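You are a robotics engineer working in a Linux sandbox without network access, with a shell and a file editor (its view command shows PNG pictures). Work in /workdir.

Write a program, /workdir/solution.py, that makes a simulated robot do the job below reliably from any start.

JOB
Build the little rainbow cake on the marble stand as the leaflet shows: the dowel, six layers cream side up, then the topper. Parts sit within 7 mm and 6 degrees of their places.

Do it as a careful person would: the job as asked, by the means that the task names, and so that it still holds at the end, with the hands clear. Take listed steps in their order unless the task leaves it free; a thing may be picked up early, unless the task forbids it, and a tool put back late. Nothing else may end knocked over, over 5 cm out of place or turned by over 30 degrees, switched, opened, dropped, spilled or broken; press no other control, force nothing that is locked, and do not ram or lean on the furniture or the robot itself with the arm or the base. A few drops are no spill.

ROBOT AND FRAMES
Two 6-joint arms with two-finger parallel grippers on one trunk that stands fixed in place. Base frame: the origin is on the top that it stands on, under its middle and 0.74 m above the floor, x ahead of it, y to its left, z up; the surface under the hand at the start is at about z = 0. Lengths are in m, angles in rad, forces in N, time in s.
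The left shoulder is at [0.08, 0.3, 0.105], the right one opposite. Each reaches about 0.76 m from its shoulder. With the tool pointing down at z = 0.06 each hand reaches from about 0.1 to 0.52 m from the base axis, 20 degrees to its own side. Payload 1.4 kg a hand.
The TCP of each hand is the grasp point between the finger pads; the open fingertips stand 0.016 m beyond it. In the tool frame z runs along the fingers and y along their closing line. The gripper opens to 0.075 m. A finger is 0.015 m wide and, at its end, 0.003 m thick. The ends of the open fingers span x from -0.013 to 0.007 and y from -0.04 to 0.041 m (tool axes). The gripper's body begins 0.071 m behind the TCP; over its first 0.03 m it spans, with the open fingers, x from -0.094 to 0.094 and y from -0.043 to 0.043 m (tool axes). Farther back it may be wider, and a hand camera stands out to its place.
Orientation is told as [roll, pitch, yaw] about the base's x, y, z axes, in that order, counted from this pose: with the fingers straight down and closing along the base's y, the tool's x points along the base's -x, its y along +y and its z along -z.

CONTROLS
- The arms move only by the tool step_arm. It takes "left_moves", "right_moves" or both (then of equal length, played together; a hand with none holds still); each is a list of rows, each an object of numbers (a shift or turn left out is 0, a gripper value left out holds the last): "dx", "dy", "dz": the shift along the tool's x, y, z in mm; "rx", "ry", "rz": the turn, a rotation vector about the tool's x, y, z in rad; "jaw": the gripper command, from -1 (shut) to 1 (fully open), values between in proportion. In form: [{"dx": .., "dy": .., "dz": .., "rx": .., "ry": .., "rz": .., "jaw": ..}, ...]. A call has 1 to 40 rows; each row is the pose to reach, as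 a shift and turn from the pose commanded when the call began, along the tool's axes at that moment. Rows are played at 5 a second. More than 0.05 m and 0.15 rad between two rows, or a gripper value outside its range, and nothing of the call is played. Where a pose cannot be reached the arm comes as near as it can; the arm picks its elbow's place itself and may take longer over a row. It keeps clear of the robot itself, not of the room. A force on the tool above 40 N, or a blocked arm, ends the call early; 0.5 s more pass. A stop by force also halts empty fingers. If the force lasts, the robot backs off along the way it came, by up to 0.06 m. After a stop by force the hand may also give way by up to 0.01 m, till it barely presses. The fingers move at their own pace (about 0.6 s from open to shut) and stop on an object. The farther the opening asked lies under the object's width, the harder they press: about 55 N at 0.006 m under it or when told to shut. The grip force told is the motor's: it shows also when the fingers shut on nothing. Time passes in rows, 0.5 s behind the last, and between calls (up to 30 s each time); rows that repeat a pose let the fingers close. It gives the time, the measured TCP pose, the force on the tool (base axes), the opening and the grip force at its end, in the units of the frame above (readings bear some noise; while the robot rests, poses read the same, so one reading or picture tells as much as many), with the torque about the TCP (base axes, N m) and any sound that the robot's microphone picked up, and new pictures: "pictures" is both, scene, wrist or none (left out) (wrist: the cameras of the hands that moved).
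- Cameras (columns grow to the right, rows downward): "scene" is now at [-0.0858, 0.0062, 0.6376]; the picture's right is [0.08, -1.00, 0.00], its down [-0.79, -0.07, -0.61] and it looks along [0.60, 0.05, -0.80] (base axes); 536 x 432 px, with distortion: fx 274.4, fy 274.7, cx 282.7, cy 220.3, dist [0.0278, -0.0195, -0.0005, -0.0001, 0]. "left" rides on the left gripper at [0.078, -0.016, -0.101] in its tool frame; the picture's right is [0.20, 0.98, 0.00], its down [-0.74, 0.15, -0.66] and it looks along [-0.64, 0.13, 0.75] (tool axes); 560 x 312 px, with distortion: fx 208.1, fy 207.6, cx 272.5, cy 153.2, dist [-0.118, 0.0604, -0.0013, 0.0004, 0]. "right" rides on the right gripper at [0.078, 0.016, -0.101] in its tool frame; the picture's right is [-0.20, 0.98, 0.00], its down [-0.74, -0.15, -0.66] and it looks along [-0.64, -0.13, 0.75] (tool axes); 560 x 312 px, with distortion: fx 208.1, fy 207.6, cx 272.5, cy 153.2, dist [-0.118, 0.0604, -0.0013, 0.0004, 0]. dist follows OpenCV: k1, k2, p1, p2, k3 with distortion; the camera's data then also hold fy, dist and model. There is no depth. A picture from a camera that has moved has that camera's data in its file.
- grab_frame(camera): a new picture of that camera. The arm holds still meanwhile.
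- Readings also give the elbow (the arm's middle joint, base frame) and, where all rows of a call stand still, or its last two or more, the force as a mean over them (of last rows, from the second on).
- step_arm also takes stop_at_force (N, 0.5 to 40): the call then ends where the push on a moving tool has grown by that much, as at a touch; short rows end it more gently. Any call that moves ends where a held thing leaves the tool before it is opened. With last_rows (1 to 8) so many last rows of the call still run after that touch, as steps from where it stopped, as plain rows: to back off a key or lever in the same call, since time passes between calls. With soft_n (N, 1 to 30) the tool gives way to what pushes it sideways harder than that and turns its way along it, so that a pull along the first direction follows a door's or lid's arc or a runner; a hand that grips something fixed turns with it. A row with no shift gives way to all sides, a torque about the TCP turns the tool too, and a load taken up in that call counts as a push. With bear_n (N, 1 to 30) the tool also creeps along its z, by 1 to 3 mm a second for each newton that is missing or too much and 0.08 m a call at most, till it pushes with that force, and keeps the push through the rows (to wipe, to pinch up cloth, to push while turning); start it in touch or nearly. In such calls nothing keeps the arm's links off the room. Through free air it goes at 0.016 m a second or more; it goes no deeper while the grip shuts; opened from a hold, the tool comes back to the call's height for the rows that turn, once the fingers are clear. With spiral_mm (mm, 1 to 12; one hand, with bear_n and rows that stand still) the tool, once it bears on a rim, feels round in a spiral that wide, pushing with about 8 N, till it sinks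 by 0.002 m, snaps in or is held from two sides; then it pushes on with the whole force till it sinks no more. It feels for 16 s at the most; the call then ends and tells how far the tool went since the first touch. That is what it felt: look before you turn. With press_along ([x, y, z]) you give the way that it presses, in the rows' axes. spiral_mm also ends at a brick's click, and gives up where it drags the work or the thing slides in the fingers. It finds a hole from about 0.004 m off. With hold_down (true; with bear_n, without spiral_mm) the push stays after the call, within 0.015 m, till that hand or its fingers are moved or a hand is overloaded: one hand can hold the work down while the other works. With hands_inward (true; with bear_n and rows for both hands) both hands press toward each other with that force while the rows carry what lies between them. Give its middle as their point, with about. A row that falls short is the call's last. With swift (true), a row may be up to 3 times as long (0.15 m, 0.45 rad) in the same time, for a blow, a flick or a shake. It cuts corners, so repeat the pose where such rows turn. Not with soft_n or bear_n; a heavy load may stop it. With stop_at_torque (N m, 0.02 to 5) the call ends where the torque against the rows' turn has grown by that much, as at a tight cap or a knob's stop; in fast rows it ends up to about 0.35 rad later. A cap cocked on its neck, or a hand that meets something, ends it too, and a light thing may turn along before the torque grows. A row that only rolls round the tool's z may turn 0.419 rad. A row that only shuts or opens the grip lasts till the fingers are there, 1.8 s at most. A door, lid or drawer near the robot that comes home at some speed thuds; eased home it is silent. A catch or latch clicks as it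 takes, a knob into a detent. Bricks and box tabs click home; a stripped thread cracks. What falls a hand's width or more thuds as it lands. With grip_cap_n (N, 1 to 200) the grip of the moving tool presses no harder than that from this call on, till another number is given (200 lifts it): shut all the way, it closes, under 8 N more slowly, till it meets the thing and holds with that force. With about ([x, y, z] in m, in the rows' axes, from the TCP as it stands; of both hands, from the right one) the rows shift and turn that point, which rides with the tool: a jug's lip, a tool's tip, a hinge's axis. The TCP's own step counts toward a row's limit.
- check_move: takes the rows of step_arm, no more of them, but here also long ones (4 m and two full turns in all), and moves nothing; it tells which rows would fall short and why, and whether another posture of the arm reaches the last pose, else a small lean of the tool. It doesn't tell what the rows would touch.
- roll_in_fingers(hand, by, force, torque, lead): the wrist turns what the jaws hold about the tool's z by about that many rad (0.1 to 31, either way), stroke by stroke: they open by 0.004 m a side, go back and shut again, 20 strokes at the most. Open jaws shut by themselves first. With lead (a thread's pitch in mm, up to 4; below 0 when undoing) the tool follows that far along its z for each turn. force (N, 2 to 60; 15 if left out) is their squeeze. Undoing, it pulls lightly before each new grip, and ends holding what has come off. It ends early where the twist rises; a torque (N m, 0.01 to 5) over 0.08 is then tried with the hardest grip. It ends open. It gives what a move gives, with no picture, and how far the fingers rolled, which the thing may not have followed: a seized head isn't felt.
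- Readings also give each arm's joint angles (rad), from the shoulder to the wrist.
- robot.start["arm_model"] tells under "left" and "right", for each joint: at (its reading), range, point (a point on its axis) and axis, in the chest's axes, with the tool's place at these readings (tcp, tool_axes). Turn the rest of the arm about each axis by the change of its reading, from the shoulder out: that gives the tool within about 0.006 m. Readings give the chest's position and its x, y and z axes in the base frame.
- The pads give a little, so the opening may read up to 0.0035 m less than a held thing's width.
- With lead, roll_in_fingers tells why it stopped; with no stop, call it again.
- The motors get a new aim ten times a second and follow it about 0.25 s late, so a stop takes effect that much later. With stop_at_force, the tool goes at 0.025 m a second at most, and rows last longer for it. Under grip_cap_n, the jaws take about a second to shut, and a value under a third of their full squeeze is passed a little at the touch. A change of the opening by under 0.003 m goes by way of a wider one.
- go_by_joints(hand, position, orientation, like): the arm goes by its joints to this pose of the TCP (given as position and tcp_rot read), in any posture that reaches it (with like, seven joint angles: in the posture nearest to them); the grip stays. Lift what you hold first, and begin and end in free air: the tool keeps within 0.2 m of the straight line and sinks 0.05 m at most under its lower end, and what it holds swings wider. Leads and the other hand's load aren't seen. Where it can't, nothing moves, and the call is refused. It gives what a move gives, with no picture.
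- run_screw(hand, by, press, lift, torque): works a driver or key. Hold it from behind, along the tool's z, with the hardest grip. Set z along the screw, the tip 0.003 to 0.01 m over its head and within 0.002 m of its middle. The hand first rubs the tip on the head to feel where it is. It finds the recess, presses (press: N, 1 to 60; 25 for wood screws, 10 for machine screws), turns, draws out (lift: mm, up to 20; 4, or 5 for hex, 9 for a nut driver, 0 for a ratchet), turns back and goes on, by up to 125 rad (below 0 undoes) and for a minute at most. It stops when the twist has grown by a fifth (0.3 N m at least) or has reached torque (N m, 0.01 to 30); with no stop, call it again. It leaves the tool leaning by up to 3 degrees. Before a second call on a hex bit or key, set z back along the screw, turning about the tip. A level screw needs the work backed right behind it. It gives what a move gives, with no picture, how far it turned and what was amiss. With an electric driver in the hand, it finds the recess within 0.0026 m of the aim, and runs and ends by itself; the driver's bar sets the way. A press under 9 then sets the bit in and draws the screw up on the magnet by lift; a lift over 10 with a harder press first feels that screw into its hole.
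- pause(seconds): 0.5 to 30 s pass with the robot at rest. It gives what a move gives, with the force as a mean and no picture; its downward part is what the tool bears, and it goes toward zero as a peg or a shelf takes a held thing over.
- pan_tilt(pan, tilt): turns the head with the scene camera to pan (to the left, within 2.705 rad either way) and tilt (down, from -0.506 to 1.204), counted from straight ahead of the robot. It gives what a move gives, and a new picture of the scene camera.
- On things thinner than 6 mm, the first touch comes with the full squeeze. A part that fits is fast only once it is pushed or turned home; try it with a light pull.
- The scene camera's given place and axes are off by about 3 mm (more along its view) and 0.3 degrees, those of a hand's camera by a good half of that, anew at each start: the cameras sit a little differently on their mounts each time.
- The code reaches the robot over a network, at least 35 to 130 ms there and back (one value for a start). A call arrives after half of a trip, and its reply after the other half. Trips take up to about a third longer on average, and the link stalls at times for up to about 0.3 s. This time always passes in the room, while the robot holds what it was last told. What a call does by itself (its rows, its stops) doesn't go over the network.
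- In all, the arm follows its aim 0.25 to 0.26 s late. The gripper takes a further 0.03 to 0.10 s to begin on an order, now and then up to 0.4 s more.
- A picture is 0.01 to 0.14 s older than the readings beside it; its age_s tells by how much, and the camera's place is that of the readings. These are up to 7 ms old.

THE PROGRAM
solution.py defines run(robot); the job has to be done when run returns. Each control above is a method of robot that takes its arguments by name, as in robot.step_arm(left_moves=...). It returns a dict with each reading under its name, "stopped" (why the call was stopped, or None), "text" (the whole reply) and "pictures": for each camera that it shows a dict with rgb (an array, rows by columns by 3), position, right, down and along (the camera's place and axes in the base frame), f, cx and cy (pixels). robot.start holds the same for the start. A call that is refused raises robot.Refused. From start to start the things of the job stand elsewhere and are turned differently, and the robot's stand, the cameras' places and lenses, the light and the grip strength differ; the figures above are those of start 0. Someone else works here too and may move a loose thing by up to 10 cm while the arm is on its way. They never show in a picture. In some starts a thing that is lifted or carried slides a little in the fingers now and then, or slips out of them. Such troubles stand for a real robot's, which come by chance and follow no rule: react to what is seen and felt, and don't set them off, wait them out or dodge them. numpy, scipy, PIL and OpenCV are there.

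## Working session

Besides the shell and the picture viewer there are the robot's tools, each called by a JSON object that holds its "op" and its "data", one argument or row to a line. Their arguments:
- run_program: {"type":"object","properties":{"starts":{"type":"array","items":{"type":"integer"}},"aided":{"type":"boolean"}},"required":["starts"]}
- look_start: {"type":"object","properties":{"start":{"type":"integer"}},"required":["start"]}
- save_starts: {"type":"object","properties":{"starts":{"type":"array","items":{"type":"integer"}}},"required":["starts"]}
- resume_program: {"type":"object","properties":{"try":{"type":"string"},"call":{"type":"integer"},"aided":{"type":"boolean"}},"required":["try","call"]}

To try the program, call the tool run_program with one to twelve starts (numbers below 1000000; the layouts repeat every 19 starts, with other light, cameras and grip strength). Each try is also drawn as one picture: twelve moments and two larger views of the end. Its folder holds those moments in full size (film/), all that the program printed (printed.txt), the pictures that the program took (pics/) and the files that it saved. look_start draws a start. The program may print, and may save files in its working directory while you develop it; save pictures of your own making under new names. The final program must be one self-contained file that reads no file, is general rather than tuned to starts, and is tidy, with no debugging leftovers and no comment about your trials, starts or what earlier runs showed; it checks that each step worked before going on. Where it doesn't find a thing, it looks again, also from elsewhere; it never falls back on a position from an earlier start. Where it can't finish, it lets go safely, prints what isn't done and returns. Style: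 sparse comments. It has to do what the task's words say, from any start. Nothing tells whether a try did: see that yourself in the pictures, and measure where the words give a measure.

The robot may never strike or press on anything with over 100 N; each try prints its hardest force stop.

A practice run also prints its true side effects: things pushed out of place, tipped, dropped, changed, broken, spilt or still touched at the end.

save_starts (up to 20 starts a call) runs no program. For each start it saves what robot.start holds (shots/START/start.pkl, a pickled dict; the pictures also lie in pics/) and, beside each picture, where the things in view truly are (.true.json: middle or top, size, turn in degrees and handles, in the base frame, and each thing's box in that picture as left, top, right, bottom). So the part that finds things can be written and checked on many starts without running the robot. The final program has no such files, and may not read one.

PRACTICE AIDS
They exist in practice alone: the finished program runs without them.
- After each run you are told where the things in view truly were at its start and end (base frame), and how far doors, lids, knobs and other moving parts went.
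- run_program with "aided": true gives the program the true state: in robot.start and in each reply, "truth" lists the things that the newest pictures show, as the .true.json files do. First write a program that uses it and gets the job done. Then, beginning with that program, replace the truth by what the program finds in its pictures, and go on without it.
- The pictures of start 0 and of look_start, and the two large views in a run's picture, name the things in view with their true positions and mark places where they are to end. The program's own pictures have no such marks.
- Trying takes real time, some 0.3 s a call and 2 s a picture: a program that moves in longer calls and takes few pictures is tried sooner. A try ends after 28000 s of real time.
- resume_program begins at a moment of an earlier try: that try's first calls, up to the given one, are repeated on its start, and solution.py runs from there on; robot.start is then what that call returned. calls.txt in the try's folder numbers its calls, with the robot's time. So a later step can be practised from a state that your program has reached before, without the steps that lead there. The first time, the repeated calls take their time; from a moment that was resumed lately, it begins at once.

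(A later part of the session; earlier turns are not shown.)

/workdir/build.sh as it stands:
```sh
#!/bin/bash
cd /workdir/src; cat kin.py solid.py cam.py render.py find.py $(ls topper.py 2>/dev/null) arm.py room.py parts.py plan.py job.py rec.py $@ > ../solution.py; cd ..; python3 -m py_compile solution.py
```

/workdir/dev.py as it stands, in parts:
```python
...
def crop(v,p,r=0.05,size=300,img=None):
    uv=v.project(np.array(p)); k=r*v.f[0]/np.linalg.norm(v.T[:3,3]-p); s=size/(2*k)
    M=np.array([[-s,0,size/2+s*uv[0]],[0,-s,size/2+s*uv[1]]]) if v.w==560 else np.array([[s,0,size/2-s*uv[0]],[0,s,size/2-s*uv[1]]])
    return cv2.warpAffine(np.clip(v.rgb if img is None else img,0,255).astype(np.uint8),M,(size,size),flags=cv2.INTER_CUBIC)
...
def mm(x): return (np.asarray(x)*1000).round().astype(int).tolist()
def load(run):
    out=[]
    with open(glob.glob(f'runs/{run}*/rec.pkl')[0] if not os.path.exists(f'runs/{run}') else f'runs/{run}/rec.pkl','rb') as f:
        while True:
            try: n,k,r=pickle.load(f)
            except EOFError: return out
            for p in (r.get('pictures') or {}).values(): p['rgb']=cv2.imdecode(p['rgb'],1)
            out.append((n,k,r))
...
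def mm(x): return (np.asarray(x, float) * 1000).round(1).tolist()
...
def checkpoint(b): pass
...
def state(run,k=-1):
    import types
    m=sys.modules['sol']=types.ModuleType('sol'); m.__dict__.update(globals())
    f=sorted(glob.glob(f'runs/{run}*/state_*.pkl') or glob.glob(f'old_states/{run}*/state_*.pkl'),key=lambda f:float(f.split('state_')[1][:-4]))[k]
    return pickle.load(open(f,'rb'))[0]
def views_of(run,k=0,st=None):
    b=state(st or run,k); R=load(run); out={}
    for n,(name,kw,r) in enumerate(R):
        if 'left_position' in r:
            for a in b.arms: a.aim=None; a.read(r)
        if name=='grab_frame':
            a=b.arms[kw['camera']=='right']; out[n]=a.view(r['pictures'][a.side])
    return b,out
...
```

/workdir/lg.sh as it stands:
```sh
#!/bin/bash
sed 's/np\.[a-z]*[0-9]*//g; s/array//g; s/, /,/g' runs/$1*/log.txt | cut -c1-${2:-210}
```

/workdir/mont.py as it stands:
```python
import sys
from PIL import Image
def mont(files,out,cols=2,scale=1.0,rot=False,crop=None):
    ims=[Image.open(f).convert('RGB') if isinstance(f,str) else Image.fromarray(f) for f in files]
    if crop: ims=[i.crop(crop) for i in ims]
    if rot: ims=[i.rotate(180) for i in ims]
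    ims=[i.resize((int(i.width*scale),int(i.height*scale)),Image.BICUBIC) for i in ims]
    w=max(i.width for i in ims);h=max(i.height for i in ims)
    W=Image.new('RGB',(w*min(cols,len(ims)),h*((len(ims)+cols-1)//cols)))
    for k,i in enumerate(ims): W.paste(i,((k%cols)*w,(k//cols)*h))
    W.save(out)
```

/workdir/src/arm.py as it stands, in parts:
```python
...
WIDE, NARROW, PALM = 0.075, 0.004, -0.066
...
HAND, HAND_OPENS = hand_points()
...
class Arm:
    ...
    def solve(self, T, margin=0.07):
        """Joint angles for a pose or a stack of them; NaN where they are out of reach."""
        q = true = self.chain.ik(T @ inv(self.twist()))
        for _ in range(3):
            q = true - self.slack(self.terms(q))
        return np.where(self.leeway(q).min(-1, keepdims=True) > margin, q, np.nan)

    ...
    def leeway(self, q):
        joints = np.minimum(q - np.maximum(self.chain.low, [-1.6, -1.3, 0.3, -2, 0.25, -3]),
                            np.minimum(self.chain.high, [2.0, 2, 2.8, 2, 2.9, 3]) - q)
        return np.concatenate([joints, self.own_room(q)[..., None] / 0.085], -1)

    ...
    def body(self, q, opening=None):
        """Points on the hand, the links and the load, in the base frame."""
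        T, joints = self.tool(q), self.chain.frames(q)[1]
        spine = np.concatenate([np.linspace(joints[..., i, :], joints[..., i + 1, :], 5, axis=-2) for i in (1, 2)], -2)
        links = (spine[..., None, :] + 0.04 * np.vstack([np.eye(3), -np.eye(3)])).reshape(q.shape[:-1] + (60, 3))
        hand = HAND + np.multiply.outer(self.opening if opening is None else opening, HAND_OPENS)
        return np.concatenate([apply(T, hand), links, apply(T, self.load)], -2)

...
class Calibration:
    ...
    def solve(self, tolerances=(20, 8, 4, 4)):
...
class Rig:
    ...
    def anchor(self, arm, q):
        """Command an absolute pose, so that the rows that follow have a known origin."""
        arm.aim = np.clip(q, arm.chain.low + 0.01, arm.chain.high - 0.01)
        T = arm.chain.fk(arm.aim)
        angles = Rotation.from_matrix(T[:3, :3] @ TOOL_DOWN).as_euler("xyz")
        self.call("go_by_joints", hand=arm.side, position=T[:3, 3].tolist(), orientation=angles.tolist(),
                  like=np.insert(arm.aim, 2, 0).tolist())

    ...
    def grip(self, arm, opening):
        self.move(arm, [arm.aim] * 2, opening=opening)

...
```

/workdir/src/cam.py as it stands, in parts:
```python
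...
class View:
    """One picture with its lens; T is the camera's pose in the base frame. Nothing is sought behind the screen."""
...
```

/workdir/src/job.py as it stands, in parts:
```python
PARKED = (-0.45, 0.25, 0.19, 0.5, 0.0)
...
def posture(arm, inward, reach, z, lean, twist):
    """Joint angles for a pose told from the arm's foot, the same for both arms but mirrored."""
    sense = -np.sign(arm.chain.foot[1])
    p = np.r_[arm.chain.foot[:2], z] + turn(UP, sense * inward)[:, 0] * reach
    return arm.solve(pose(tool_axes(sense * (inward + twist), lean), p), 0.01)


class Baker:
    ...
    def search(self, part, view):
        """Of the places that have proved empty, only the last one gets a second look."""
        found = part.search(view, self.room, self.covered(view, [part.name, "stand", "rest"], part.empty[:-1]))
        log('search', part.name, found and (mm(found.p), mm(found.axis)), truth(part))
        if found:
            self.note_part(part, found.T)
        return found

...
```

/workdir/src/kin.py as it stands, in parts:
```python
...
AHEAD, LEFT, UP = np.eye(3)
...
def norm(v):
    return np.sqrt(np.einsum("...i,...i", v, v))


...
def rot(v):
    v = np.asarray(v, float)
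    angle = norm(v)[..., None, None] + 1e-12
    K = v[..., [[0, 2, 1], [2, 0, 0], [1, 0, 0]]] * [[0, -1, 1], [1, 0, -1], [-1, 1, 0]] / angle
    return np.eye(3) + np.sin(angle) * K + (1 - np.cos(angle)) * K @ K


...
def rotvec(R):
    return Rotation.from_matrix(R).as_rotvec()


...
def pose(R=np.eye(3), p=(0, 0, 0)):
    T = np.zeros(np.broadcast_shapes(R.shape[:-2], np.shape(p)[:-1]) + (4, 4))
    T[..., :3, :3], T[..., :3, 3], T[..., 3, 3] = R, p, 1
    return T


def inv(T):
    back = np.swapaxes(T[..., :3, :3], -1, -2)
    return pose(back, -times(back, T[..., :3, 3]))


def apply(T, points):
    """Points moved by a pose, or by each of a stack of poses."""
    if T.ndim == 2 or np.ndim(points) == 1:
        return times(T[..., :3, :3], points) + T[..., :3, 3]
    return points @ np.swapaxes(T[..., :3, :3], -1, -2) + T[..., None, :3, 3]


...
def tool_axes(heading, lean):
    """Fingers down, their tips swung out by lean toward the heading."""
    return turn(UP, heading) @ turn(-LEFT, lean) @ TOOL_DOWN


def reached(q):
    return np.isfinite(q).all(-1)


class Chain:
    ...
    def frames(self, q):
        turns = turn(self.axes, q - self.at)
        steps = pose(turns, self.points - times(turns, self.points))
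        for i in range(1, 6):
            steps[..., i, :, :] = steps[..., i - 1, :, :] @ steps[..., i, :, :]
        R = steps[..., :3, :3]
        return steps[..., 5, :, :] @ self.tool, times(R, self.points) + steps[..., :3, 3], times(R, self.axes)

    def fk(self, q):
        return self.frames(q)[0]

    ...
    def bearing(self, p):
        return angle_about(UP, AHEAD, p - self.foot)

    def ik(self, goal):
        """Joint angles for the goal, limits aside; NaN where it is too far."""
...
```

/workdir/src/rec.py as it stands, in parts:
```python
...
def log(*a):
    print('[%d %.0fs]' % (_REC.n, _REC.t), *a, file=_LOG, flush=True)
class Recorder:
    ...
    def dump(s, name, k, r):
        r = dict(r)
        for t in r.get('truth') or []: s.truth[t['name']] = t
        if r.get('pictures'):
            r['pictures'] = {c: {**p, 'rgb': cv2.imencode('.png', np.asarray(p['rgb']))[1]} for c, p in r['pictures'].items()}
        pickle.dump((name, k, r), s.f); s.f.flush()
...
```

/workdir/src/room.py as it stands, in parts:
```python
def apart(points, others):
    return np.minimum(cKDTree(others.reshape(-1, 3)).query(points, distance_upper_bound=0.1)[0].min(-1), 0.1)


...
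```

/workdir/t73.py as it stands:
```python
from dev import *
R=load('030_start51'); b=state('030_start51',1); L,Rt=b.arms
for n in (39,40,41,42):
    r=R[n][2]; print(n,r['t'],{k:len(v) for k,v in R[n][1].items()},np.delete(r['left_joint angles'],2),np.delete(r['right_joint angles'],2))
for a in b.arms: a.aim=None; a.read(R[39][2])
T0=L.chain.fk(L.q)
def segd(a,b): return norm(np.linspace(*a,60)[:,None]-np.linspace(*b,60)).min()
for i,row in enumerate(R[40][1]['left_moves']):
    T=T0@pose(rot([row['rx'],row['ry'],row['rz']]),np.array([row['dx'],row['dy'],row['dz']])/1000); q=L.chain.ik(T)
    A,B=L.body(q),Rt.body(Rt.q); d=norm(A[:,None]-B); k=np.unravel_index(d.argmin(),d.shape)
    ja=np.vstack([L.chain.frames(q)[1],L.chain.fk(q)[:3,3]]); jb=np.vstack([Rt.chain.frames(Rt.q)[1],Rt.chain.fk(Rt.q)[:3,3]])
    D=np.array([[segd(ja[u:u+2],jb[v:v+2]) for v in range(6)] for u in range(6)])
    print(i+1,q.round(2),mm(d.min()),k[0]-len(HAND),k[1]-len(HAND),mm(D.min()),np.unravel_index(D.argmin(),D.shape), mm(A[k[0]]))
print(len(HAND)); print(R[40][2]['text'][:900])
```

View /workdir/runs/030_start51/film.png

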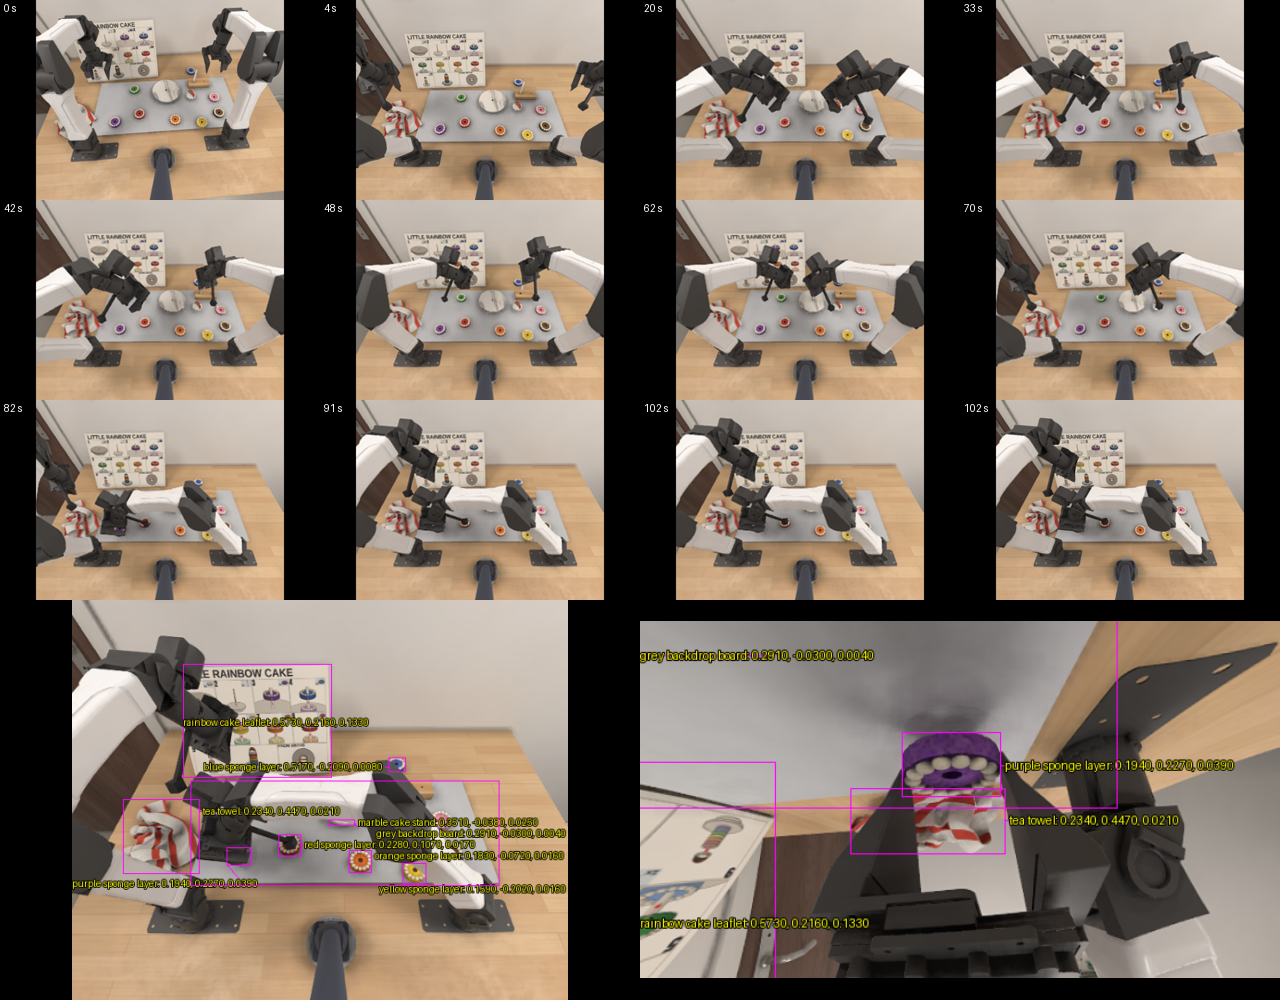

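```bash
cd /workdir && cat >> t73.py <<'EOF'
print('----')
def pseg(P,a,b):
    t=np.clip((P-a)@(b-a)/((b-a)@(b-a)+1e-12),0,1); d=norm(P-a-t[:,None]*(b-a)); return round(d.min()*1000),int(d.argmin())
for i,row in enumerate(R[40][1]['left_moves']):
    T=T0@pose(rot([row['rx'],row['ry'],row['rz']]),np.array([row['dx'],row['dy'],row['dz']])/1000); q=L.chain.ik(T)
    A,B=apply(T,HAND),apply(Rt.chain.fk(Rt.q),HAND+0.055*HAND_OPENS); ja=L.chain.frames(q)[1]; jb=Rt.chain.frames(Rt.q)[1]
    d=norm(A[:,None]-B); k=np.unravel_index(d.argmin(),d.shape)
    print(i+1,'Lupper',pseg(B,ja[1],ja[2]),'Lfore',pseg(B,ja[2],ja[3]),'Rfore',pseg(A,jb[2],jb[3]),'Rwrist',pseg(A,jb[3],jb[4]),'hands',mm(d.min()),mm(HAND[k[0]]),mm(HAND[k[1]]))
print(mm(HAND[74]),mm(apply(inv(Rt.chain.fk(Rt.q)),jb)))
EOF
python3 t73.py | sed -n '/----/,$p'; grep -l "meet the other arm" runs/*/log.txt; cat src/exp_base.py | head -40
```

```text
----
1 Lupper (101, 74) Lfore (205, 127) Rfore (174, 139) Rwrist (142, 138) hands 71.6 [97.0, -30.0, -90.0] [-94.0, 45.0, -100.0]
2 Lupper (104, 74) Lfore (207, 127) Rfore (173, 139) Rwrist (143, 138) hands 64.7 [97.0, -30.0, -90.0] [-94.0, 45.0, -100.0]
3 Lupper (106, 74) Lfore (209, 127) Rfore (167, 101) Rwrist (139, 100) hands 71.3 [97.0, -30.0, -90.0] [-94.0, 45.0, -100.0]
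4 Lupper (107, 74) Lfore (212, 127) Rfore (161, 101) Rwrist (133, 100) hands 73.8 [7.0, -45.0, -70.0] [-94.0, 45.0, -100.0]
5 Lupper (106, 74) Lfore (212, 127) Rfore (158, 101) Rwrist (130, 100) hands 77.0 [7.0, -45.0, -70.0] [-94.0, 15.0, -100.0]
6 Lupper (104, 74) Lfore (212, 127) Rfore (154, 101) Rwrist (126, 100) hands 73.2 [6.3, -2.7, 16.0] [-94.0, -15.0, -70.0]
7 Lupper (103, 74) Lfore (210, 127) Rfore (150, 101) Rwrist (123, 100) hands 64.0 [6.3, -2.7, 16.0] [-94.0, -45.0, -70.0]
8 Lupper (101, 74) Lfore (207, 128) Rfore (146, 101) Rwrist (119, 100) hands 58.7 [6.3, -2.7, 16.0] [-94.0, -45.0, -70.0]
9 Lupper (100, 74) Lfore (202, 128) Rfore (141, 101) Rwrist (116, 100) hands 59.5 [6.3, -2.7, 16.0] [-94.0, -45.0, -70.0]
10 Lupper (98, 74) Lfore (195, 128) Rfore (137, 101) Rwrist (113, 100) hands 61.9 [6.8, -12.5, -24.3] [-94.0, -45.0, -100.0]
11 Lupper (95, 74) Lfore (188, 128) Rfore (133, 101) Rwrist (111, 100) hands 64.8 [97.0, -30.0, -90.0] [-94.0, 15.0, -100.0]
12 Lupper (92, 74) Lfore (180, 128) Rfore (129, 101) Rwrist (107, 132) hands 58.9 [97.0, -30.0, -90.0] [-94.0, -15.0, -100.0]
13 Lupper (89, 74) Lfore (171, 128) Rfore (127, 101) Rwrist (100, 138) hands 51.8 [97.0, -30.0, -90.0] [-94.0, -15.0, -100.0]
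14 Lupper (86, 74) Lfore (161, 128) Rfore (126, 101) Rwrist (93, 138) hands 43.0 [97.0, -30.0, -90.0] [-94.0, -45.0, -100.0]
15 Lupper (81, 74) Lfore (151, 128) Rfore (126, 101) Rwrist (88, 138) hands 40.7 [97.0, -30.0, -90.0] [-94.0, -45.0, -100.0]
16 Lupper (77, 74) Lfore (140, 128) Rfore (124, 133) Rwrist (87, 138) hands 47.4 [97.0, -30.0, -90.0] [-72.3, -28.3, -130.0]
17 Lupper (72, 74) Lfore (128, 128) Rfore (125, 133) Rwrist (90, 139) hands 51.0 [97.0, -30.0, -90.0] [-44.0, -40.0, -130.0]
18 Lupper (67, 74) Lfore (116, 128) Rfore (128, 133) Rwrist (92, 139) hands 53.8 [97.0, -30.0, -125.0] [-44.0, -40.0, -165.0]
19 Lupper (67, 74) Lfore (116, 128) Rfore (128, 133) Rwrist (92, 139) hands 53.8 [97.0, -30.0, -125.0] [-44.0, -40.0, -165.0]
[-94.0, 45.0, -70.0] [[420.3, 197.4, -266.3], [383.3, 189.7, -291.6], [141.1, 117.4, -368.1], [-49.6, 15.2, -238.5], [-44.0, 0.0, -166.3], [-44.0, 0.0, -131.0]]
runs/010_start8/log.txt
runs/025_start28/log.txt
runs/025_start33/log.txt
runs/030_start51/log.txt
import pickle
np.set_printoptions(precision=4,suppress=True,linewidth=200)
class A0:
    def __init__(s,robot,side):
        s.robot,s.side=robot,side
        s.c=Chain(robot.start['arm_model'][side],pose(np.array(robot.start['chest axes']).T,robot.start['chest position']))
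        s.take(robot.start); s.log=[]
    def take(s,r):
        s.r=r
        s.q=np.array(r[s.side+'_joint angles'])[MOVING]
        s.T=pose(Rotation.from_euler('xyz',r[s.side+'_tcp_rot']).as_matrix()@TOOL_DOWN,r[s.side+'_position'])
        s.F=np.array(r[s.side+'_ft_force'])
        if r['stopped']: print('STOPPED',r['stopped'])
        if 'reach' in r['text']: print([l for l in r['text'].split('\n') if 'reach' in l])
    def gj(s,T):
        r=s.robot.go_by_joints(hand=s.side,position=T[:3,3].tolist(),orientation=Rotation.from_matrix(T[:3,:3]@TOOL_DOWN).as_euler('xyz').tolist())
        s.cmd=T; s.take(r)
    def rows(s,Ts,jaw=None,**k):
        rows=[]
        for T in Ts:
            D=inv(s.cmd)@T; v=rotvec(D[:3,:3])
            row=dict(zip(['dx','dy','dz','rx','ry','rz'],map(float,np.r_[D[:3,3]*1000,v])))
            if jaw is not None: row['jaw']=jaw
            rows.append(row)
        r=s.robot.step_arm(**{s.side+'_moves':rows},**k); s.cmd=Ts[-1]; s.take(r); return r
    def line(s,T,step=0.03,turn=0.1,hold=0,**k):
        D=inv(s.cmd)@T; v=rotvec(D[:3,:3])
        n=int(max(np.linalg.norm(D[:3,3])/step,np.linalg.norm(v)/turn))+1
        return s.rows([s.cmd@pose(rot(v*i/n),D[:3,3]*i/n) for i in range(1,n+1)]+[T]*hold,**k)
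    def at(s,p,lean,dyaw=0):
        return pose(tool_axes(s.c.bearing(p)+dyaw,lean),p)
```

```bash
cd /workdir && cat src/exp_self.py; cat > src/exp_meet.py <<'EOF'

def _build(self):
    import re
    L, R = self.arms; rng = np.random.default_rng(1); out = []
    for arm in self.arms: self.rig.anchor(arm, posture(arm, *PARKED))
    self.rig.grip(L, NARROW); self.rig.grip(R, 0.055)
    for spec in [(0.85, 0.40, 0.19, 0.6, 0.0), (1.2, 0.47, 0.15, 0.55, 0.4), (0.8, 0.36, 0.22, 0.9, -0.7)]:
        self.rig.anchor(R, posture(R, *spec)); B = R.body(R.q); c = R.chain.fk(R.q); n = 0
        while n < 110:
            p = apply(c, np.array([-0.03, 0, -0.1])) + rng.normal(0, 0.09, 3)
            goal = L.solve(pose(tool_axes(L.chain.bearing(p) + rng.uniform(-1, 1), rng.uniform(0.1, 1.1)), p))
            if not reached(goal) or apart(L.body(goal), B) > 0.012: continue
            start = goal + rng.normal(0, 1, 6) * [0.5, 0.4, 0.4, 0.3, 0.2, 0.3]
            if L.leeway(start).min() < 0.1 or apart(L.body(start), B) < 0.085: continue
            lead = np.linspace(L.aim, start, 9)[1:]
            if apart(L.body(np.linspace(L.aim, start, 25)), B).min() < 0.075 or L.leeway(lead).min() < 0.05: continue
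            path = np.linspace(start, goal, 100); d = apart(L.body(path), B)
            j = np.argmax(d < 0.013); i = np.flatnonzero(d[:j] > 0.08)[-1]
            path = np.vstack([lead, np.linspace(path[i], path[j], 32)])
            steps = inv(L.chain.fk(L.aim)) @ L.chain.fk(path)
            rows = np.c_[steps[:, :3, 3] * 1000, rotvec(steps[:, :3, :3])].tolist()
            try: r = self.rig.robot.robot.check_move(left_moves=[dict(zip(("dx", "dy", "dz", "rx", "ry", "rz"), row)) for row in rows])
            except Exception as e: log(e); continue
            out.append((R.q, R.aim, path, r['text'])); n += 1
    pickle.dump(out, open('meet.pkl', 'wb')); checkpoint(self)
Baker.build = _build
EOF
./build.sh exp_meet.py
```

```text
def _build(self):
    self.park()
    self.room.board = Box(pose(p=[0.3, 0, -0.1]), BOARD_HALF)
    rng = np.random.default_rng(0); out = []; n = 6000
    def check(arm, one):
        step = inv(arm.chain.fk(arm.aim)) @ arm.chain.fk(np.linspace(arm.aim, one, 7)[1:])
        rows = [dict(zip(("dx", "dy", "dz", "rx", "ry", "rz"), r)) for r in np.c_[step[:, :3, 3] * 1000, rotvec(step[:, :3, :3])].tolist()]
        return _REC.robot.check_move(**{arm.side + '_moves': rows})['text']
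    arm = self.arms[1]
    p = np.r_[arm.chain.foot[:2], 0] + along(turn(UP, rng.uniform(-0.3, 1.3, n))[..., 0], rng.uniform(0.09, 0.18, n)) + along(UP, rng.uniform(0.015, 0.06, n))
    q = arm.chain.ik(pose(tool_axes(arm.chain.bearing(p) + rng.uniform(-1.9, 1.9, n), rng.uniform(-0.9, 0.6, n)), p))
    q = q[((q > arm.chain.low + .05) & (q < arm.chain.high - .05)).all(-1)]
    q = q[(self.room.height(arm.body(q, WIDE)).min(-1) > 0) & (arm.own_room(q) > -.03) & (q[:, 2] + q[:, 3] < 4)]
    for one in q[:500]: out.append((arm.side, one, check(arm, one)))
    arm = self.arms[0]; part = self.parts[4]; R = turn(LEFT, -.17); T = pose(R, np.array([.149, -.231, .013]) - R @ part.middle); out2 = []
    q = arm.solve(T @ part.grasps)
    for i in np.flatnonzero(reached(q) & (part.lean > 0.3) & (part.lean < .9)):
        out2.append((part.heading[i], part.lean[i], ['every' in check(arm, q[i] + k * STICTION) for k in (0, 1.25, -1.25)]))
    pickle.dump((out, out2), open('self.pkl', 'wb'))
Baker.build = _build
```

{"op": "run_program", "data": {
  "starts": [51],
  "aided": true
}}

```text
start 51: the program ran to its end; ended at 62 s after 337 calls; force stops 0; side effects: none; picture: runs/031_start51/film.png
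truly, at the start (base frame, m): marble cake stand middle [0.351, -0.038, 0.025], turned -84.0 degrees; cake dowel middle [0.401, -0.2, 0.074], turned -90.0 degrees; purple sponge layer middle [0.192, 0.226, 0.017], turned 136.0 degrees; blue sponge layer middle [0.517, -0.209, 0.008], turned -87.0 degrees; green sponge layer middle [0.387, 0.142, 0.017], turned -2.0 degrees; yellow sponge layer middle [0.159, -0.202, 0.016], turned -132.0 degrees; orange sponge layer middle [0.183, -0.072, 0.016], turned 79.0 degrees; red sponge layer middle [0.228, 0.107, 0.017], turned 179.0 degrees; rainbow topper middle [0.313, -0.171, 0.039], turned 30.0 degrees; dowel rest middle [0.401, -0.23, 0.023], turned -90.0 degrees; pink sponge layer middle [0.301, -0.3, 0.016], turned -90.0 degrees; rainbow cake leaflet middle [0.573, 0.216, 0.133], turned -87.0 degrees; brown sponge layer middle [0.206, -0.3, 0.016], turned -90.0 degrees; tea towel middle [0.235, 0.447, 0.021], its own corners [[0.353, 0.466, 0.001], [0.226, 0.52, 0.001], [0.167, 0.379, 0.001], [0.195, 0.336, 0.0]], 22% lying open; grey backdrop board middle [0.291, -0.03, 0.004], turned -90.0 degrees
truly, at the end (base frame, m): marble cake stand middle [0.351, -0.038, 0.025], turned -84.0 degrees; cake dowel middle [0.401, -0.2, 0.074], turned -90.0 degrees; purple sponge layer middle [0.192, 0.226, 0.017], turned 136.0 degrees; blue sponge layer middle [0.517, -0.209, 0.008], turned -87.0 degrees; green sponge layer middle [0.387, 0.142, 0.017], turned -2.0 degrees; yellow sponge layer middle [0.159, -0.202, 0.016], turned -132.0 degrees; orange sponge layer middle [0.183, -0.072, 0.016], turned 79.0 degrees; red sponge layer middle [0.228, 0.107, 0.017], turned 179.0 degrees; rainbow topper middle [0.313, -0.171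, 0.039], turned 30.0 degrees; tea towel middle [0.235, 0.447, 0.021], its own corners [[0.353, 0.466, 0.001], [0.226, 0.52, 0.001], [0.167, 0.379, 0.001], [0.195, 0.336, 0.0]], 22% lying open; grey backdrop board middle [0.291, -0.03, 0.004], turned -90.0 degrees; dowel rest middle [0.401, -0.23, 0.023], turned -90.0 degrees; pink sponge layer middle [0.301, -0.3, 0.016], turned -90.0 degrees; brown sponge layer middle [0.206, -0.3, 0.016], turned -90.0 degrees; rainbow cake leaflet middle [0.573, 0.216, 0.133], turned -87.0 degrees
```

```bash
cd /workdir && cat > t74.py <<'EOF'
from dev import *
import re
out=pickle.load(open('runs/031_start51/meet.pkl','rb')); b=state('031_start51'); L,R=b.arms
def kind(i):
    if i>=len(HAND): return 'upper' if i-len(HAND)<30 else 'fore'
    p=HAND[i]; return 'cam' if p[0]>0.02 else 'wrist' if p[2]<-0.12 else 'body' if i>=len(HAND)-78 else 'finger'
rows=[]
for q,aim,path,text in out:
    m=re.search(r'row (\d+): the arm would meet the other',text)
    if not m: rows.append((0,'none','')); continue
    k=int(m.group(1))-1
    A,B=L.body(path[k]),R.body(q); d=norm(A[:,None]-B); i,j=np.unravel_index(d.argmin(),d.shape)
    rows.append((round(d.min()*1000),kind(i),kind(j),k,path[k],q))
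if __name__=='__main__':
    print(out[0][3][:300]); d=np.array([r[0] for r in rows]); print(np.percentile(d,[10,25,50,75,90,95,99,100]))
    for r in sorted(rows,key=lambda r:-r[0])[:40]: print(r[:4],end=' ')
EOF
python3 t74.py
```

```text
every row is in reach
[ 0.    0.    0.   27.   42.   52.   61.71 65.  ]
(65, 'finger', 'wrist', 15) (64, 'finger', 'wrist', 22) (63, 'finger', 'wrist', 19) (62, 'finger', 'wrist', 15) (61, 'finger', 'wrist', 16) (58, 'finger', 'body', 18) (58, 'finger', 'wrist', 19) (56, 'body', 'fore', 20) (56, 'finger', 'wrist', 19) (55, 'cam', 'wrist', 17) (55, 'finger', 'wrist', 22) (55, 'cam', 'wrist', 18) (54, 'finger', 'wrist', 18) (54, 'cam', 'wrist', 21) (54, 'cam', 'body', 20) (54, 'finger', 'wrist', 21) (52, 'cam', 'body', 28) (52, 'body', 'fore', 25) (50, 'finger', 'body', 21) (50, 'finger', 'body', 21) (49, 'cam', 'body', 26) (47, 'fore', 'finger', 26) (47, 'cam', 'wrist', 23) (47, 'upper', 'finger', 27) (47, 'fore', 'body', 26) (46, 'finger', 'body', 22) (46, 'cam', 'body', 24) (45, 'wrist', 'finger', 27) (44, 'fore', 'finger', 26) (44, 'finger', 'body', 23) (43, 'finger', 'body', 25) (42, 'cam', 'body', 24) (42, 'body', 'wrist', 25) (42, 'cam', 'finger', 27) (41, 'finger', 'finger', 27) (40, 'body', 'body', 27) (39, 'finger', 'body', 22) (39, 'cam', 'body', 23) (39, 'body', 'finger', 31) (39, 'body', 'finger', 28) 
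```

```bash
cd /workdir && cat > t75.py <<'EOF'
from t74 import *
for r in sorted(rows,key=lambda r:-r[0])[:46]:
    q,qr=r[4],r[5]; A,B=L.body(q),R.body(qr); d=norm(A[:,None]-B); i,j=np.unravel_index(d.argmin(),d.shape)
    f=lambda x:np.round(np.array(x)*1000).astype(int).tolist()
    print(r[:3],'Lpt in R tool',f(apply(inv(R.chain.fk(qr)),A[i])),'Ltip',f(apply(inv(R.chain.fk(qr))@L.chain.fk(q),0.016*UP)),'| Rpt in L',f(apply(inv(L.chain.fk(q)),B[j])),'q4',round(qr[4],2),round(q[4],2))
EOF
python3 t75.py
```

```text
(65, 'finger', 'wrist') Lpt in R tool [-145, -21, -167] Ltip [-147, -37, -168] | Rpt in L [34, -65, 10] q4 1.55 1.35
(64, 'finger', 'wrist') Lpt in R tool [-145, 21, -162] Ltip [-155, 10, -155] | Rpt in L [54, -47, 16] q4 1.55 2.06
(63, 'finger', 'wrist') Lpt in R tool [-137, -35, -161] Ltip [-139, -39, -154] | Rpt in L [-8, -67, 27] q4 1.38 0.96
(62, 'finger', 'wrist') Lpt in R tool [-142, 19, -179] Ltip [-149, 17, -179] | Rpt in L [47, -38, 49] q4 1.55 1.82
(61, 'finger', 'wrist') Lpt in R tool [-144, 11, -197] Ltip [-150, 8, -201] | Rpt in L [24, -53, 47] q4 1.55 1.42
(58, 'finger', 'body') Lpt in R tool [-143, 9, -130] Ltip [-148, 7, -135] | Rpt in L [40, -49, 28] q4 1.55 1.4
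(58, 'finger', 'wrist') Lpt in R tool [-113, -68, -187] Ltip [-107, -83, -192] | Rpt in L [11, -64, 12] q4 1.38 1.09
(56, 'body', 'fore') Lpt in R tool [-137, 20, -209] Ltip [-134, -66, -161] | Rpt in L [-30, -92, -42] q4 1.38 1.93
(56, 'finger', 'wrist') Lpt in R tool [-122, 52, -212] Ltip [-141, 28, -181] | Rpt in L [52, -44, -7] q4 2.17 2.06
(55, 'cam', 'wrist') Lpt in R tool [-137, 12, -195] Ltip [-221, -134, -240] | Rpt in L [136, -65, -109] q4 1.38 1.9
(55, 'finger', 'wrist') Lpt in R tool [-107, 70, -160] Ltip [-107, 74, -153] | Rpt in L [-15, -37, 59] q4 2.17 1.32
(55, 'cam', 'wrist') Lpt in R tool [-136, 11, -183] Ltip [-234, -78, -245] | Rpt in L [114, -83, -88] q4 2.17 1.32
(54, 'finger', 'wrist') Lpt in R tool [-115, -61, -203] Ltip [-108, -75, -209] | Rpt in L [12, -58, 17] q4 1.38 1.19
(54, 'cam', 'wrist') Lpt in R tool [-116, -58, -213] Ltip [-47, -116, -308] | Rpt in L [78, -80, -70] q4 1.38 1.2
(54, 'cam', 'body') Lpt in R tool [-127, 87, -70] Ltip [-142, -18, -171] | Rpt in L [100, -56, -43] q4 2.17 0.9
(54, 'finger', 'wrist') Lpt in R tool [-114, 59, -149] Ltip [-120, 58, -153] | Rpt in L [2, -45, 51] q4 2.17 0.9
(52, 'cam', 'body') Lpt in R tool [-113, 91, -116] Ltip [-147, -45, -159] | Rpt in L [104, 26, -39] q4 1.55 1.6
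(52, 'body', 'fore') Lpt in R tool [-133, 28, -222] Ltip [-139, -54, -171] | Rpt in L [34, -77, -39] q4 1.38 2.14
(50, 'finger', 'body') Lpt in R tool [-140, 12, -118] Ltip [-143, 8, -124] | Rpt in L [16, -45, 43] q4 1.55 1.2
(50, 'finger', 'body') Lpt in R tool [-107, -86, -126] Ltip [-107, -91, -132] | Rpt in L [35, -46, 17] q4 1.38 1.27
(49, 'cam', 'body') Lpt in R tool [-111, 91, -100] Ltip [-145, -30, -137] | Rpt in L [67, -41, -42] q4 2.17 1.05
(47, 'fore', 'finger') Lpt in R tool [-82, 72, -20] Ltip [50, -116, 244] | Rpt in L [68, -94, -315] q4 1.55 1.48
(47, 'cam', 'wrist') Lpt in R tool [-112, -46, -218] Ltip [-118, -185, -264] | Rpt in L [134, -58, -82] q4 1.38 1.73
(47, 'upper', 'finger') Lpt in R tool [-92, -77, -34] Ltip [31, -44, 310] | Rpt in L [224, 32, -293] q4 1.38 1.78
(47, 'fore', 'body') Lpt in R tool [-120, -67, -38] Ltip [54, -338, 150] | Rpt in L [-119, -134, -336] q4 1.38 1.23
(46, 'finger', 'body') Lpt in R tool [-139, -37, -104] Ltip [-141, -41, -110] | Rpt in L [0, -35, 49] q4 1.55 1.19
(46, 'cam', 'body') Lpt in R tool [-137, -14, -118] Ltip [-77, -117, -204] | Rpt in L [120, -48, -54] q4 1.38 1.12
(45, 'wrist', 'finger') Lpt in R tool [-37, 95, -63] Ltip [2, 140, 118] | Rpt in L [-56, -83, -171] q4 2.17 2.18
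(44, 'fore', 'finger') Lpt in R tool [-87, 65, -24] Ltip [15, -110, 207] | Rpt in L [100, -77, -265] q4 1.55 1.54
(44, 'finger', 'body') Lpt in R tool [-135, -58, -91] Ltip [-134, -84, -70] | Rpt in L [-47, -42, 12] q4 1.38 1.14
(43, 'finger', 'body') Lpt in R tool [-114, 70, -129] Ltip [-113, 67, -136] | Rpt in L [22, 7, 56] q4 2.17 1.13
(42, 'cam', 'body') Lpt in R tool [-126, 24, -125] Ltip [-111, -122, -127] | Rpt in L [114, -42, -54] q4 1.38 1.71
(42, 'body', 'wrist') Lpt in R tool [-112, -32, -211] Ltip [-60, -114, -207] | Rpt in L [11, -69, -36] q4 1.38 1.27
(42, 'cam', 'finger') Lpt in R tool [-85, -78, -38] Ltip [32, -202, -3] | Rpt in L [92, -70, -138] q4 1.38 1.53
(41, 'finger', 'finger') Lpt in R tool [6, 93, -76] Ltip [10, 99, -74] | Rpt in L [-32, 22, 42] q4 2.17 1.02
(40, 'body', 'body') Lpt in R tool [-46, 84, -106] Ltip [50, 127, -32] | Rpt in L [-126, 8, -48] q4 2.17 1.65
(39, 'finger', 'body') Lpt in R tool [-125, -69, -99] Ltip [-119, -82, -107] | Rpt in L [1, -45, 10] q4 1.55 0.64
(39, 'cam', 'body') Lpt in R tool [-125, 22, -47] Ltip [-160, -82, -144] | Rpt in L [84, -63, -74] q4 1.55 1.28
(39, 'body', 'finger') Lpt in R tool [-45, -78, -25] Ltip [14, -149, 59] | Rpt in L [29, -75, -110] q4 1.38 1.39
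(39, 'body', 'finger') Lpt in R tool [-45, 76, -16] Ltip [25, 137, 91] | Rpt in L [-81, -81, -106] q4 2.17 1.96
(38, 'finger', 'wrist') Lpt in R tool [-92, -58, -214] Ltip [-83, -71, -218] | Rpt in L [26, -39, 7] q4 1.38 1.14
(38, 'body', 'body') Lpt in R tool [-131, -52, -107] Ltip [-63, -121, -63] | Rpt in L [-39, -62, -36] q4 1.38 0.68
(38, 'cam', 'wrist') Lpt in R tool [-108, 25, -216] Ltip [-189, -54, -309] | Rpt in L [128, -41, -72] q4 2.17 1.16
(37, 'fore', 'body') Lpt in R tool [-93, 23, -34] Ltip [47, -19, 207] | Rpt in L [-58, -79, -281] q4 1.55 1.35
(37, 'wrist', 'finger') Lpt in R tool [-61, 26, 3] Ltip [-47, 41, 221] | Rpt in L [16, -31, -219] q4 2.17 2.11
(37, 'finger', 'body') Lpt in R tool [-108, 79, -69] Ltip [-94, 89, -10] | Rpt in L [-68, -22, -4] q4 2.17 1.45
```

```bash
cd /workdir && cat > t75.py <<'EOF'
from t74 import *
from collections import Counter
print(Counter(re.sub(r'[\d.]+','#',t)[:70] for *_,t in out))
def pseg(P,a,b):
    t=np.clip((P-a)@(b-a)/((b-a)@(b-a)+1e-12),0,1); return norm(P-a-t[:,None]*(b-a)).min()
S=np.array([[-.044,0,-.19],[-.044,0,-.07]]); res=[]
for q,aim,path,text in out:
    m=re.search(r'row (\d+): the arm would meet the other',text)
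    if not m and 'every' not in text: continue
    k=int(m.group(1))-1 if m else 39
    TL,TR=L.chain.fk(path[k]),R.chain.fk(q)
    res.append((bool(m),pseg(L.body(path[k]),*apply(TR,S)),pseg(R.body(q),*apply(TL,S)),norm(np.linspace(*apply(TR,S),20)[:,None]-np.linspace(*apply(TL,S),20)).min()))
res=np.array(res)
for f in (1,0):
    r=res[res[:,0]==f]; print(f,len(r))
    for c in (r[:,1],r[:,2],r[:,1:3].min(1),r[:,3]): print('  ',np.percentile(c*1000,[0,5,25,50,75,95,100]).round())
EOF
python3 t75.py
```

```text
Counter({'every row is in reach': 156, 'left hand would fall short: row #, #, #, #, #, #, #, #, #, #, #, #, #,': 53, 'left hand would fall short: row #, #, #, #, #, # (row #: the arm would': 12, 'left hand would fall short: row #, #, #, #, #, #, #, #, #, #, #, #, # ': 12, 'left hand would fall short: row #, #, #, #, #, #, #, #, # (row #: the ': 11, 'left hand would fall short: row #, #, #, #, #, #, #, #, #, #, #, # (ro': 10, 'left hand would fall short: row #, #, #, #, #, #, #, #, #, #, # (row #': 10, 'left hand would fall short: row #, #, # (row #: the arm would meet the': 10, 'left hand would fall short: row #, #, #, #, #, #, #, # (row #: the arm': 9, 'left hand would fall short: row #, # (row #: the arm would meet the ot': 8, 'left hand would fall short: row #, #, #, #, #, #, #, #, #, # (row #: t': 8, 'left hand would fall short: row #, #, #, #, #, #, # (row #: the arm wo': 7, 'left hand would fall short: row # (row #: the arm would meet the other': 7, 'left hand would fall short: row #, #, #, #, # (row #: the arm would me': 6, 'left hand would fall short: row #, #, #, # (row #: the arm would meet ': 6, "left hand would fall short: row #, #, #, # (row #: the arm can't take ": 2, 'left hand would fall short: row # (row #: joint # at its end (# is at ': 1, "left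 hand would fall short: row #, #, # (row #: the arm can't take tha": 1, "left hand would fall short: row # (row #: the arm can't take that pose": 1})
1 150
   [ 40.  51.  67.  77.  89. 100. 107.]
   [ 42.  56.  74.  94. 113. 138. 228.]
   [ 40.  48.  65.  73.  86.  99. 106.]
   [ 87. 103. 129. 141. 157. 190. 318.]
0 156
   [ 21.  44.  56.  61.  70.  79. 106.]
   [ 36.  44.  54.  66.  78. 122. 150.]
   [21. 38. 49. 58. 64. 75. 85.]
   [ 85.  95. 106. 118. 135. 176. 212.]
```

```bash
cd /workdir && ./lg.sh 030_start52 170 | awk '/DROP 5/{f=1} f' | grep -v "CHECKP\|stock\|resid\|lowered" | head -32; ./lg.sh 030_start45 170 | awk '/DROP 1/{f=1} f' | grep -v "CHECKP\|stock\|resid\|lowered" | head -22
```

```text
[208 484s] DROP 5 [216.6,-92.3,181.7]
[211 488s] TROUBLE orange test drop ('TRUE',[183,-148,16],180,-89.0)
[216 498s]    guesses [(868,[-0.0,0.0,-1000.0]),(853,[496.7,-286.8,-819.2]),(853,[286.8,-496.7,-819.2])]
[216 498s] search orange ([182.6,-149.7,26.8],[92.2,-51.4,-994.4]) ('TRUE',[183,-148,16],180,-89.0)
[216 498s] choose orange left 12.73 lean 3.09 width [75.0,56.0] q [ 1.4645  0.7827  1.1333  1.1401  1.7304 -1.2356]
[216 498s] way left 33 lack 18.5
[218 535s]    guesses [(938,[92.2,-51.4,-994.4]),(937,[-0.0,0.0,-1000.0]),(936,[-286.8,-496.7,-819.2])]
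[218 535s] spot [-0.7,0.2,-2.7] ([177.9,-149.5,22.4],[-0.5,-12.1,-999.9],(0.87)) was [182.6,-149.7,26.8] ('TRUE',[183,-148,16],180,-89.0)
[218 535s] choose orange left 12.07 lean 3.09 width [75.0,56.0] q [ 1.4437  0.8109  1.0699  1.2103  1.6449 -1.3434]
[220 571s] at grasp [176.9,-150.2,23.1] [-24.3,-29.5,-999.3] 0.74 off [-0.8,-1.8,2.6] lag [-0.7,-0.1,4.0,-2.8,1.1,-1.6] ('TRUE',[183,-148,16],180,-89.0)
[221 573s] opening 53.7 ('TRUE',[183,-150,16],180,-90.0)
[222 575s] seat cost inf layover 11.16
[222 575s] lay down at [380.0,220.0,24.0] [0.0,-0.0,-1000.0]
[222 575s] way left 34 lack 7.7
[227 616s] choose orange left 9.15 lean 2.46 width [75.0,56.0] q [ 0.7095  0.3978  2.0489  0.7999  2.2748 -1.2566]
[229 651s]    guesses [(1023,[-0.0,0.0,-1000.0]),(1023,[1.4,7.0,-1000.0]),(1020,[496.7,286.8,-819.2])]
[229 651s] spot [-0.0,0.0,0.0] ([377.4,217.4,20.2],[2.4,-11.9,-999.9],(0.91)) was [378.6,219.6,20.5] ('TRUE',[383,218,17],180,60.0)
[229 651s] choose orange left 11.15 lean -3.09 width [75.0,56.0] q [0.2606 0.3663 1.7751 0.9044 1.5815 0.0813]
[231 683s]    guesses [(947,[-0.0,0.0,-1000.0]),(947,[2.4,-11.9,-999.9]),(928,[573.6,0.0,-819.2])]
[231 683s] spot [-0.0,0.0,0.0] ([378.6,220.3,20.1],[-11.5,-18.1,-999.8],(0.8)) was [377.4,217.4,20.2] ('TRUE',[383,218,17],180,60.0)
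[231 683s] choose orange left 7.83 lean -2.36 width [75.0,56.0] q [ 0.2951 -0.1886  2.5888 -0.073   1.7004  0.2313]
[233 701s]    guesses [(537,[-11.5,-18.1,-999.8]),(537,[-0.0,0.0,-1000.0]),(513,[573.6,0.0,819.2])]
[233 701s] spot [-0.0,-0.0,0.0] ([382.6,219.2,24.5],[-11.3,12.0,-999.9],(0.91)) was [378.6,220.3,20.1] ('TRUE',[383,218,17],180,60.0)
[233 701s] choose orange left 8.44 lean -2.36 width [75.0,56.0] q [ 0.2879 -0.182   2.5605 -0.0505  1.6702  0.1592]
[235 738s] at grasp [382.3,220.3,25.6] [-19.4,5.2,-999.8] 0.91 off [-0.5,1.0,-0.5] lag [-1.4,2.0,-4.9,-1.6,-1.7,-3.6] ('TRUE',[383,218,17],180,60.0)
[236 740s] opening 54.3 ('TRUE',[383,218,17],180,60.0)
[237 742s] seat cost inf layover 10.41
[237 742s] lay down at [344.0,226.9,35.8] [-500.0,-866.0,0.0]
[241 766s] choose orange left 0.89 lean 0.99 width [75.0,56.0] q [ 0.7632  0.2201  2.106   0.9374  2.1551 -1.2032]
[243 775s]    guesses [(309,[-497.3,-867.6,-0.0]),(307,[-500.0,-866.0,0.0]),(229,[500.0,866.0,0.0])]
[243 775s] spot [-0.0,-0.0,-0.0] ([356.8,202.7,30.4],[487.1,873.3,10.7],(0.77)) was [343.2,226.2,41.4] ('TRUE',[364,208,36],90,151.0)
[243 775s] choose orange left 0.67 lean 0.89 width [75.0,56.0] q [-0.1717  0.4565  1.9284  0.9235  0.8285  0.7408]
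[43 95s] DROP 1 [339.6,61.3,172.2]
[46 100s] TROUBLE purple test drop ('TRUE',[287,124,35],111,-139.0)
[51 109s]    guesses [(371,[0.0,1000.0,0.0]),(342,[500.0,-866.0,0.0]),(325,[866.0,-500.0,0.0])]
[51 109s] search purple ([286.0,130.4,40.1],[479.7,-764.9,-430.0]) ('TRUE',[287,124,35],111,-139.0)
[51 109s] choose purple right 8.8 lean -1.62 width [75.0,56.0] q [ 1.1745  0.3673  1.8593  0.2396  1.6344 -0.8444]
[53 137s]    guesses [(213,[479.7,-764.9,-430.0]),(54,[496.7,-286.8,-819.2]),(42,[-286.8,496.7,819.2])]
[53 137s] spot [-0.9,0.0,-0.5] None was [286.0,130.4,40.1] ('TRUE',[287,124,35],111,-139.0)
[53 137s] TROUBLE purple it is not where it was ('TRUE',[287,124,35],111,-139.0)
[57 148s]    guesses [(372,[0.0,1000.0,0.0]),(339,[500.0,-866.0,0.0]),(327,[866.0,-500.0,0.0])]
[57 148s] search purple ([286.2,130.5,40.1],[472.1,-767.8,-433.1]) ('TRUE',[287,124,35],111,-139.0)
[57 148s] choose purple right 9.1 lean -1.62 width [75.0,56.0] q [ 1.1709  0.367   1.8546  0.2414  1.6331 -0.8366]
[59 181s]    guesses [(205,[472.1,-767.8,-433.1]),(54,[496.7,-286.8,-819.2]),(35,[-286.8,496.7,819.2])]
[59 181s] spot [-0.4,0.2,0.0] None was [286.2,130.5,40.1] ('TRUE',[287,124,35],111,-139.0)
[59 181s] TROUBLE purple it is not where it was ('TRUE',[287,124,35],111,-139.0)
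[63 191s] search purple None ('TRUE',[287,124,35],111,-139.0)
[64 195s] search purple None ('TRUE',[287,124,35],111,-139.0)
[65 200s] search purple None ('TRUE',[287,124,35],111,-139.0)
[67 206s] search purple None ('TRUE',[287,124,35],111,-139.0)
[69 211s] search purple None ('TRUE',[287,124,35],111,-139.0)
[71 215s] search purple None ('TRUE',[287,124,35],111,-139.0)
[73 220s] search purple None ('TRUE',[287,124,35],111,-139.0)
[75 225s] search purple None ('TRUE',[287,124,35],111,-139.0)
```

```bash
cd /workdir && ./lg.sh 030_start52 170 | awk '/^\[245/{f=1} f' | grep -v "CHECKP\|stock\|resid\|lowered" | head -22; cat > t76.py <<'EOF'
from dev import *
ims=[]
for run,ns,c in (('030_start52',(243,245),[.364,.208,.036]),('030_start45',(53,59,69),[.287,.124,.035])):
    b,V=views_of(run,-1); R=load(run)
    for n in ns: ims.append(crop(V[n],np.array(c),0.07,300))
    k=[i for i,r in enumerate(R) if r[0]=='pan_tilt' and i>ns[0]][0]; ims.append(crop(View(R[k][2]['pictures']['scene']),np.array(c),0.07,300))
mont(ims,'v/a.png',4,1)
EOF
python3 t76.py
```

```text
[245 784s]    guesses [(493,[-500.0,-866.0,0.0]),(379,[500.0,866.0,0.0]),(371,[487.1,873.3,10.7])]
[245 784s] spot [-0.0,0.0,-0.0] ([361.7,217.1,28.9],[-492.7,-870.1,11.1],(0.88)) was [356.8,202.7,30.4] ('TRUE',[364,208,36],90,151.0)
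[245 784s] choose orange left 0.7 lean 0.89 width [75.0,56.0] q [ 0.7734  0.39    1.9956  0.9685  2.2308 -1.1706]
[247 794s]    guesses [(373,[-500.0,-866.0,0.0]),(365,[-492.7,-870.1,11.1]),(241,[500.0,866.0,0.0])]
[247 794s] spot [0.0,-0.0,0.0] None was [361.7,217.1,28.9] ('TRUE',[364,208,36],90,151.0)
[247 794s] TROUBLE orange it is not where it was ('TRUE',[364,208,36],90,151.0)
[251 804s]    guesses [(369,[-500.0,-866.0,0.0]),(133,[0.0,-573.6,-819.2]),(111,[500.0,866.0,0.0])]
[251 804s] search orange ([368.3,210.5,35.7],[-495.8,-868.0,27.1]) ('TRUE',[364,208,36],90,151.0)
[251 804s] choose orange left 0.63 lean 0.79 width [75.0,56.0] q [ 0.8074  0.4195  1.9799  0.9613  2.3229 -1.1038]
[253 816s]    guesses [(414,[-500.0,-866.0,0.0]),(406,[-495.8,-868.0,27.1]),(223,[500.0,866.0,0.0])]
[253 816s] spot [0.0,-0.0,-0.0] None was [368.3,210.5,35.7] ('TRUE',[364,208,36],90,151.0)
[253 816s] TROUBLE orange it is not where it was ('TRUE',[364,208,36],90,151.0)
[257 826s] search orange None ('TRUE',[364,208,36],90,151.0)
[258 831s] search orange None ('TRUE',[364,208,36],90,151.0)
[259 836s] search orange None ('TRUE',[364,208,36],90,151.0)
[261 843s] search orange None ('TRUE',[364,208,36],90,151.0)
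[263 848s] search orange None ('TRUE',[364,208,36],90,151.0)
[265 852s] search orange None ('TRUE',[364,208,36],90,151.0)
[267 858s] search orange None ('TRUE',[364,208,36],90,151.0)
[269 862s] search orange None ('TRUE',[364,208,36],90,151.0)
[271 866s] search orange None ('TRUE',[364,208,36],90,151.0)
[271 866s] TROUBLE orange it is nowhere to be seen ('TRUE',[364,208,36],90,151.0)
```

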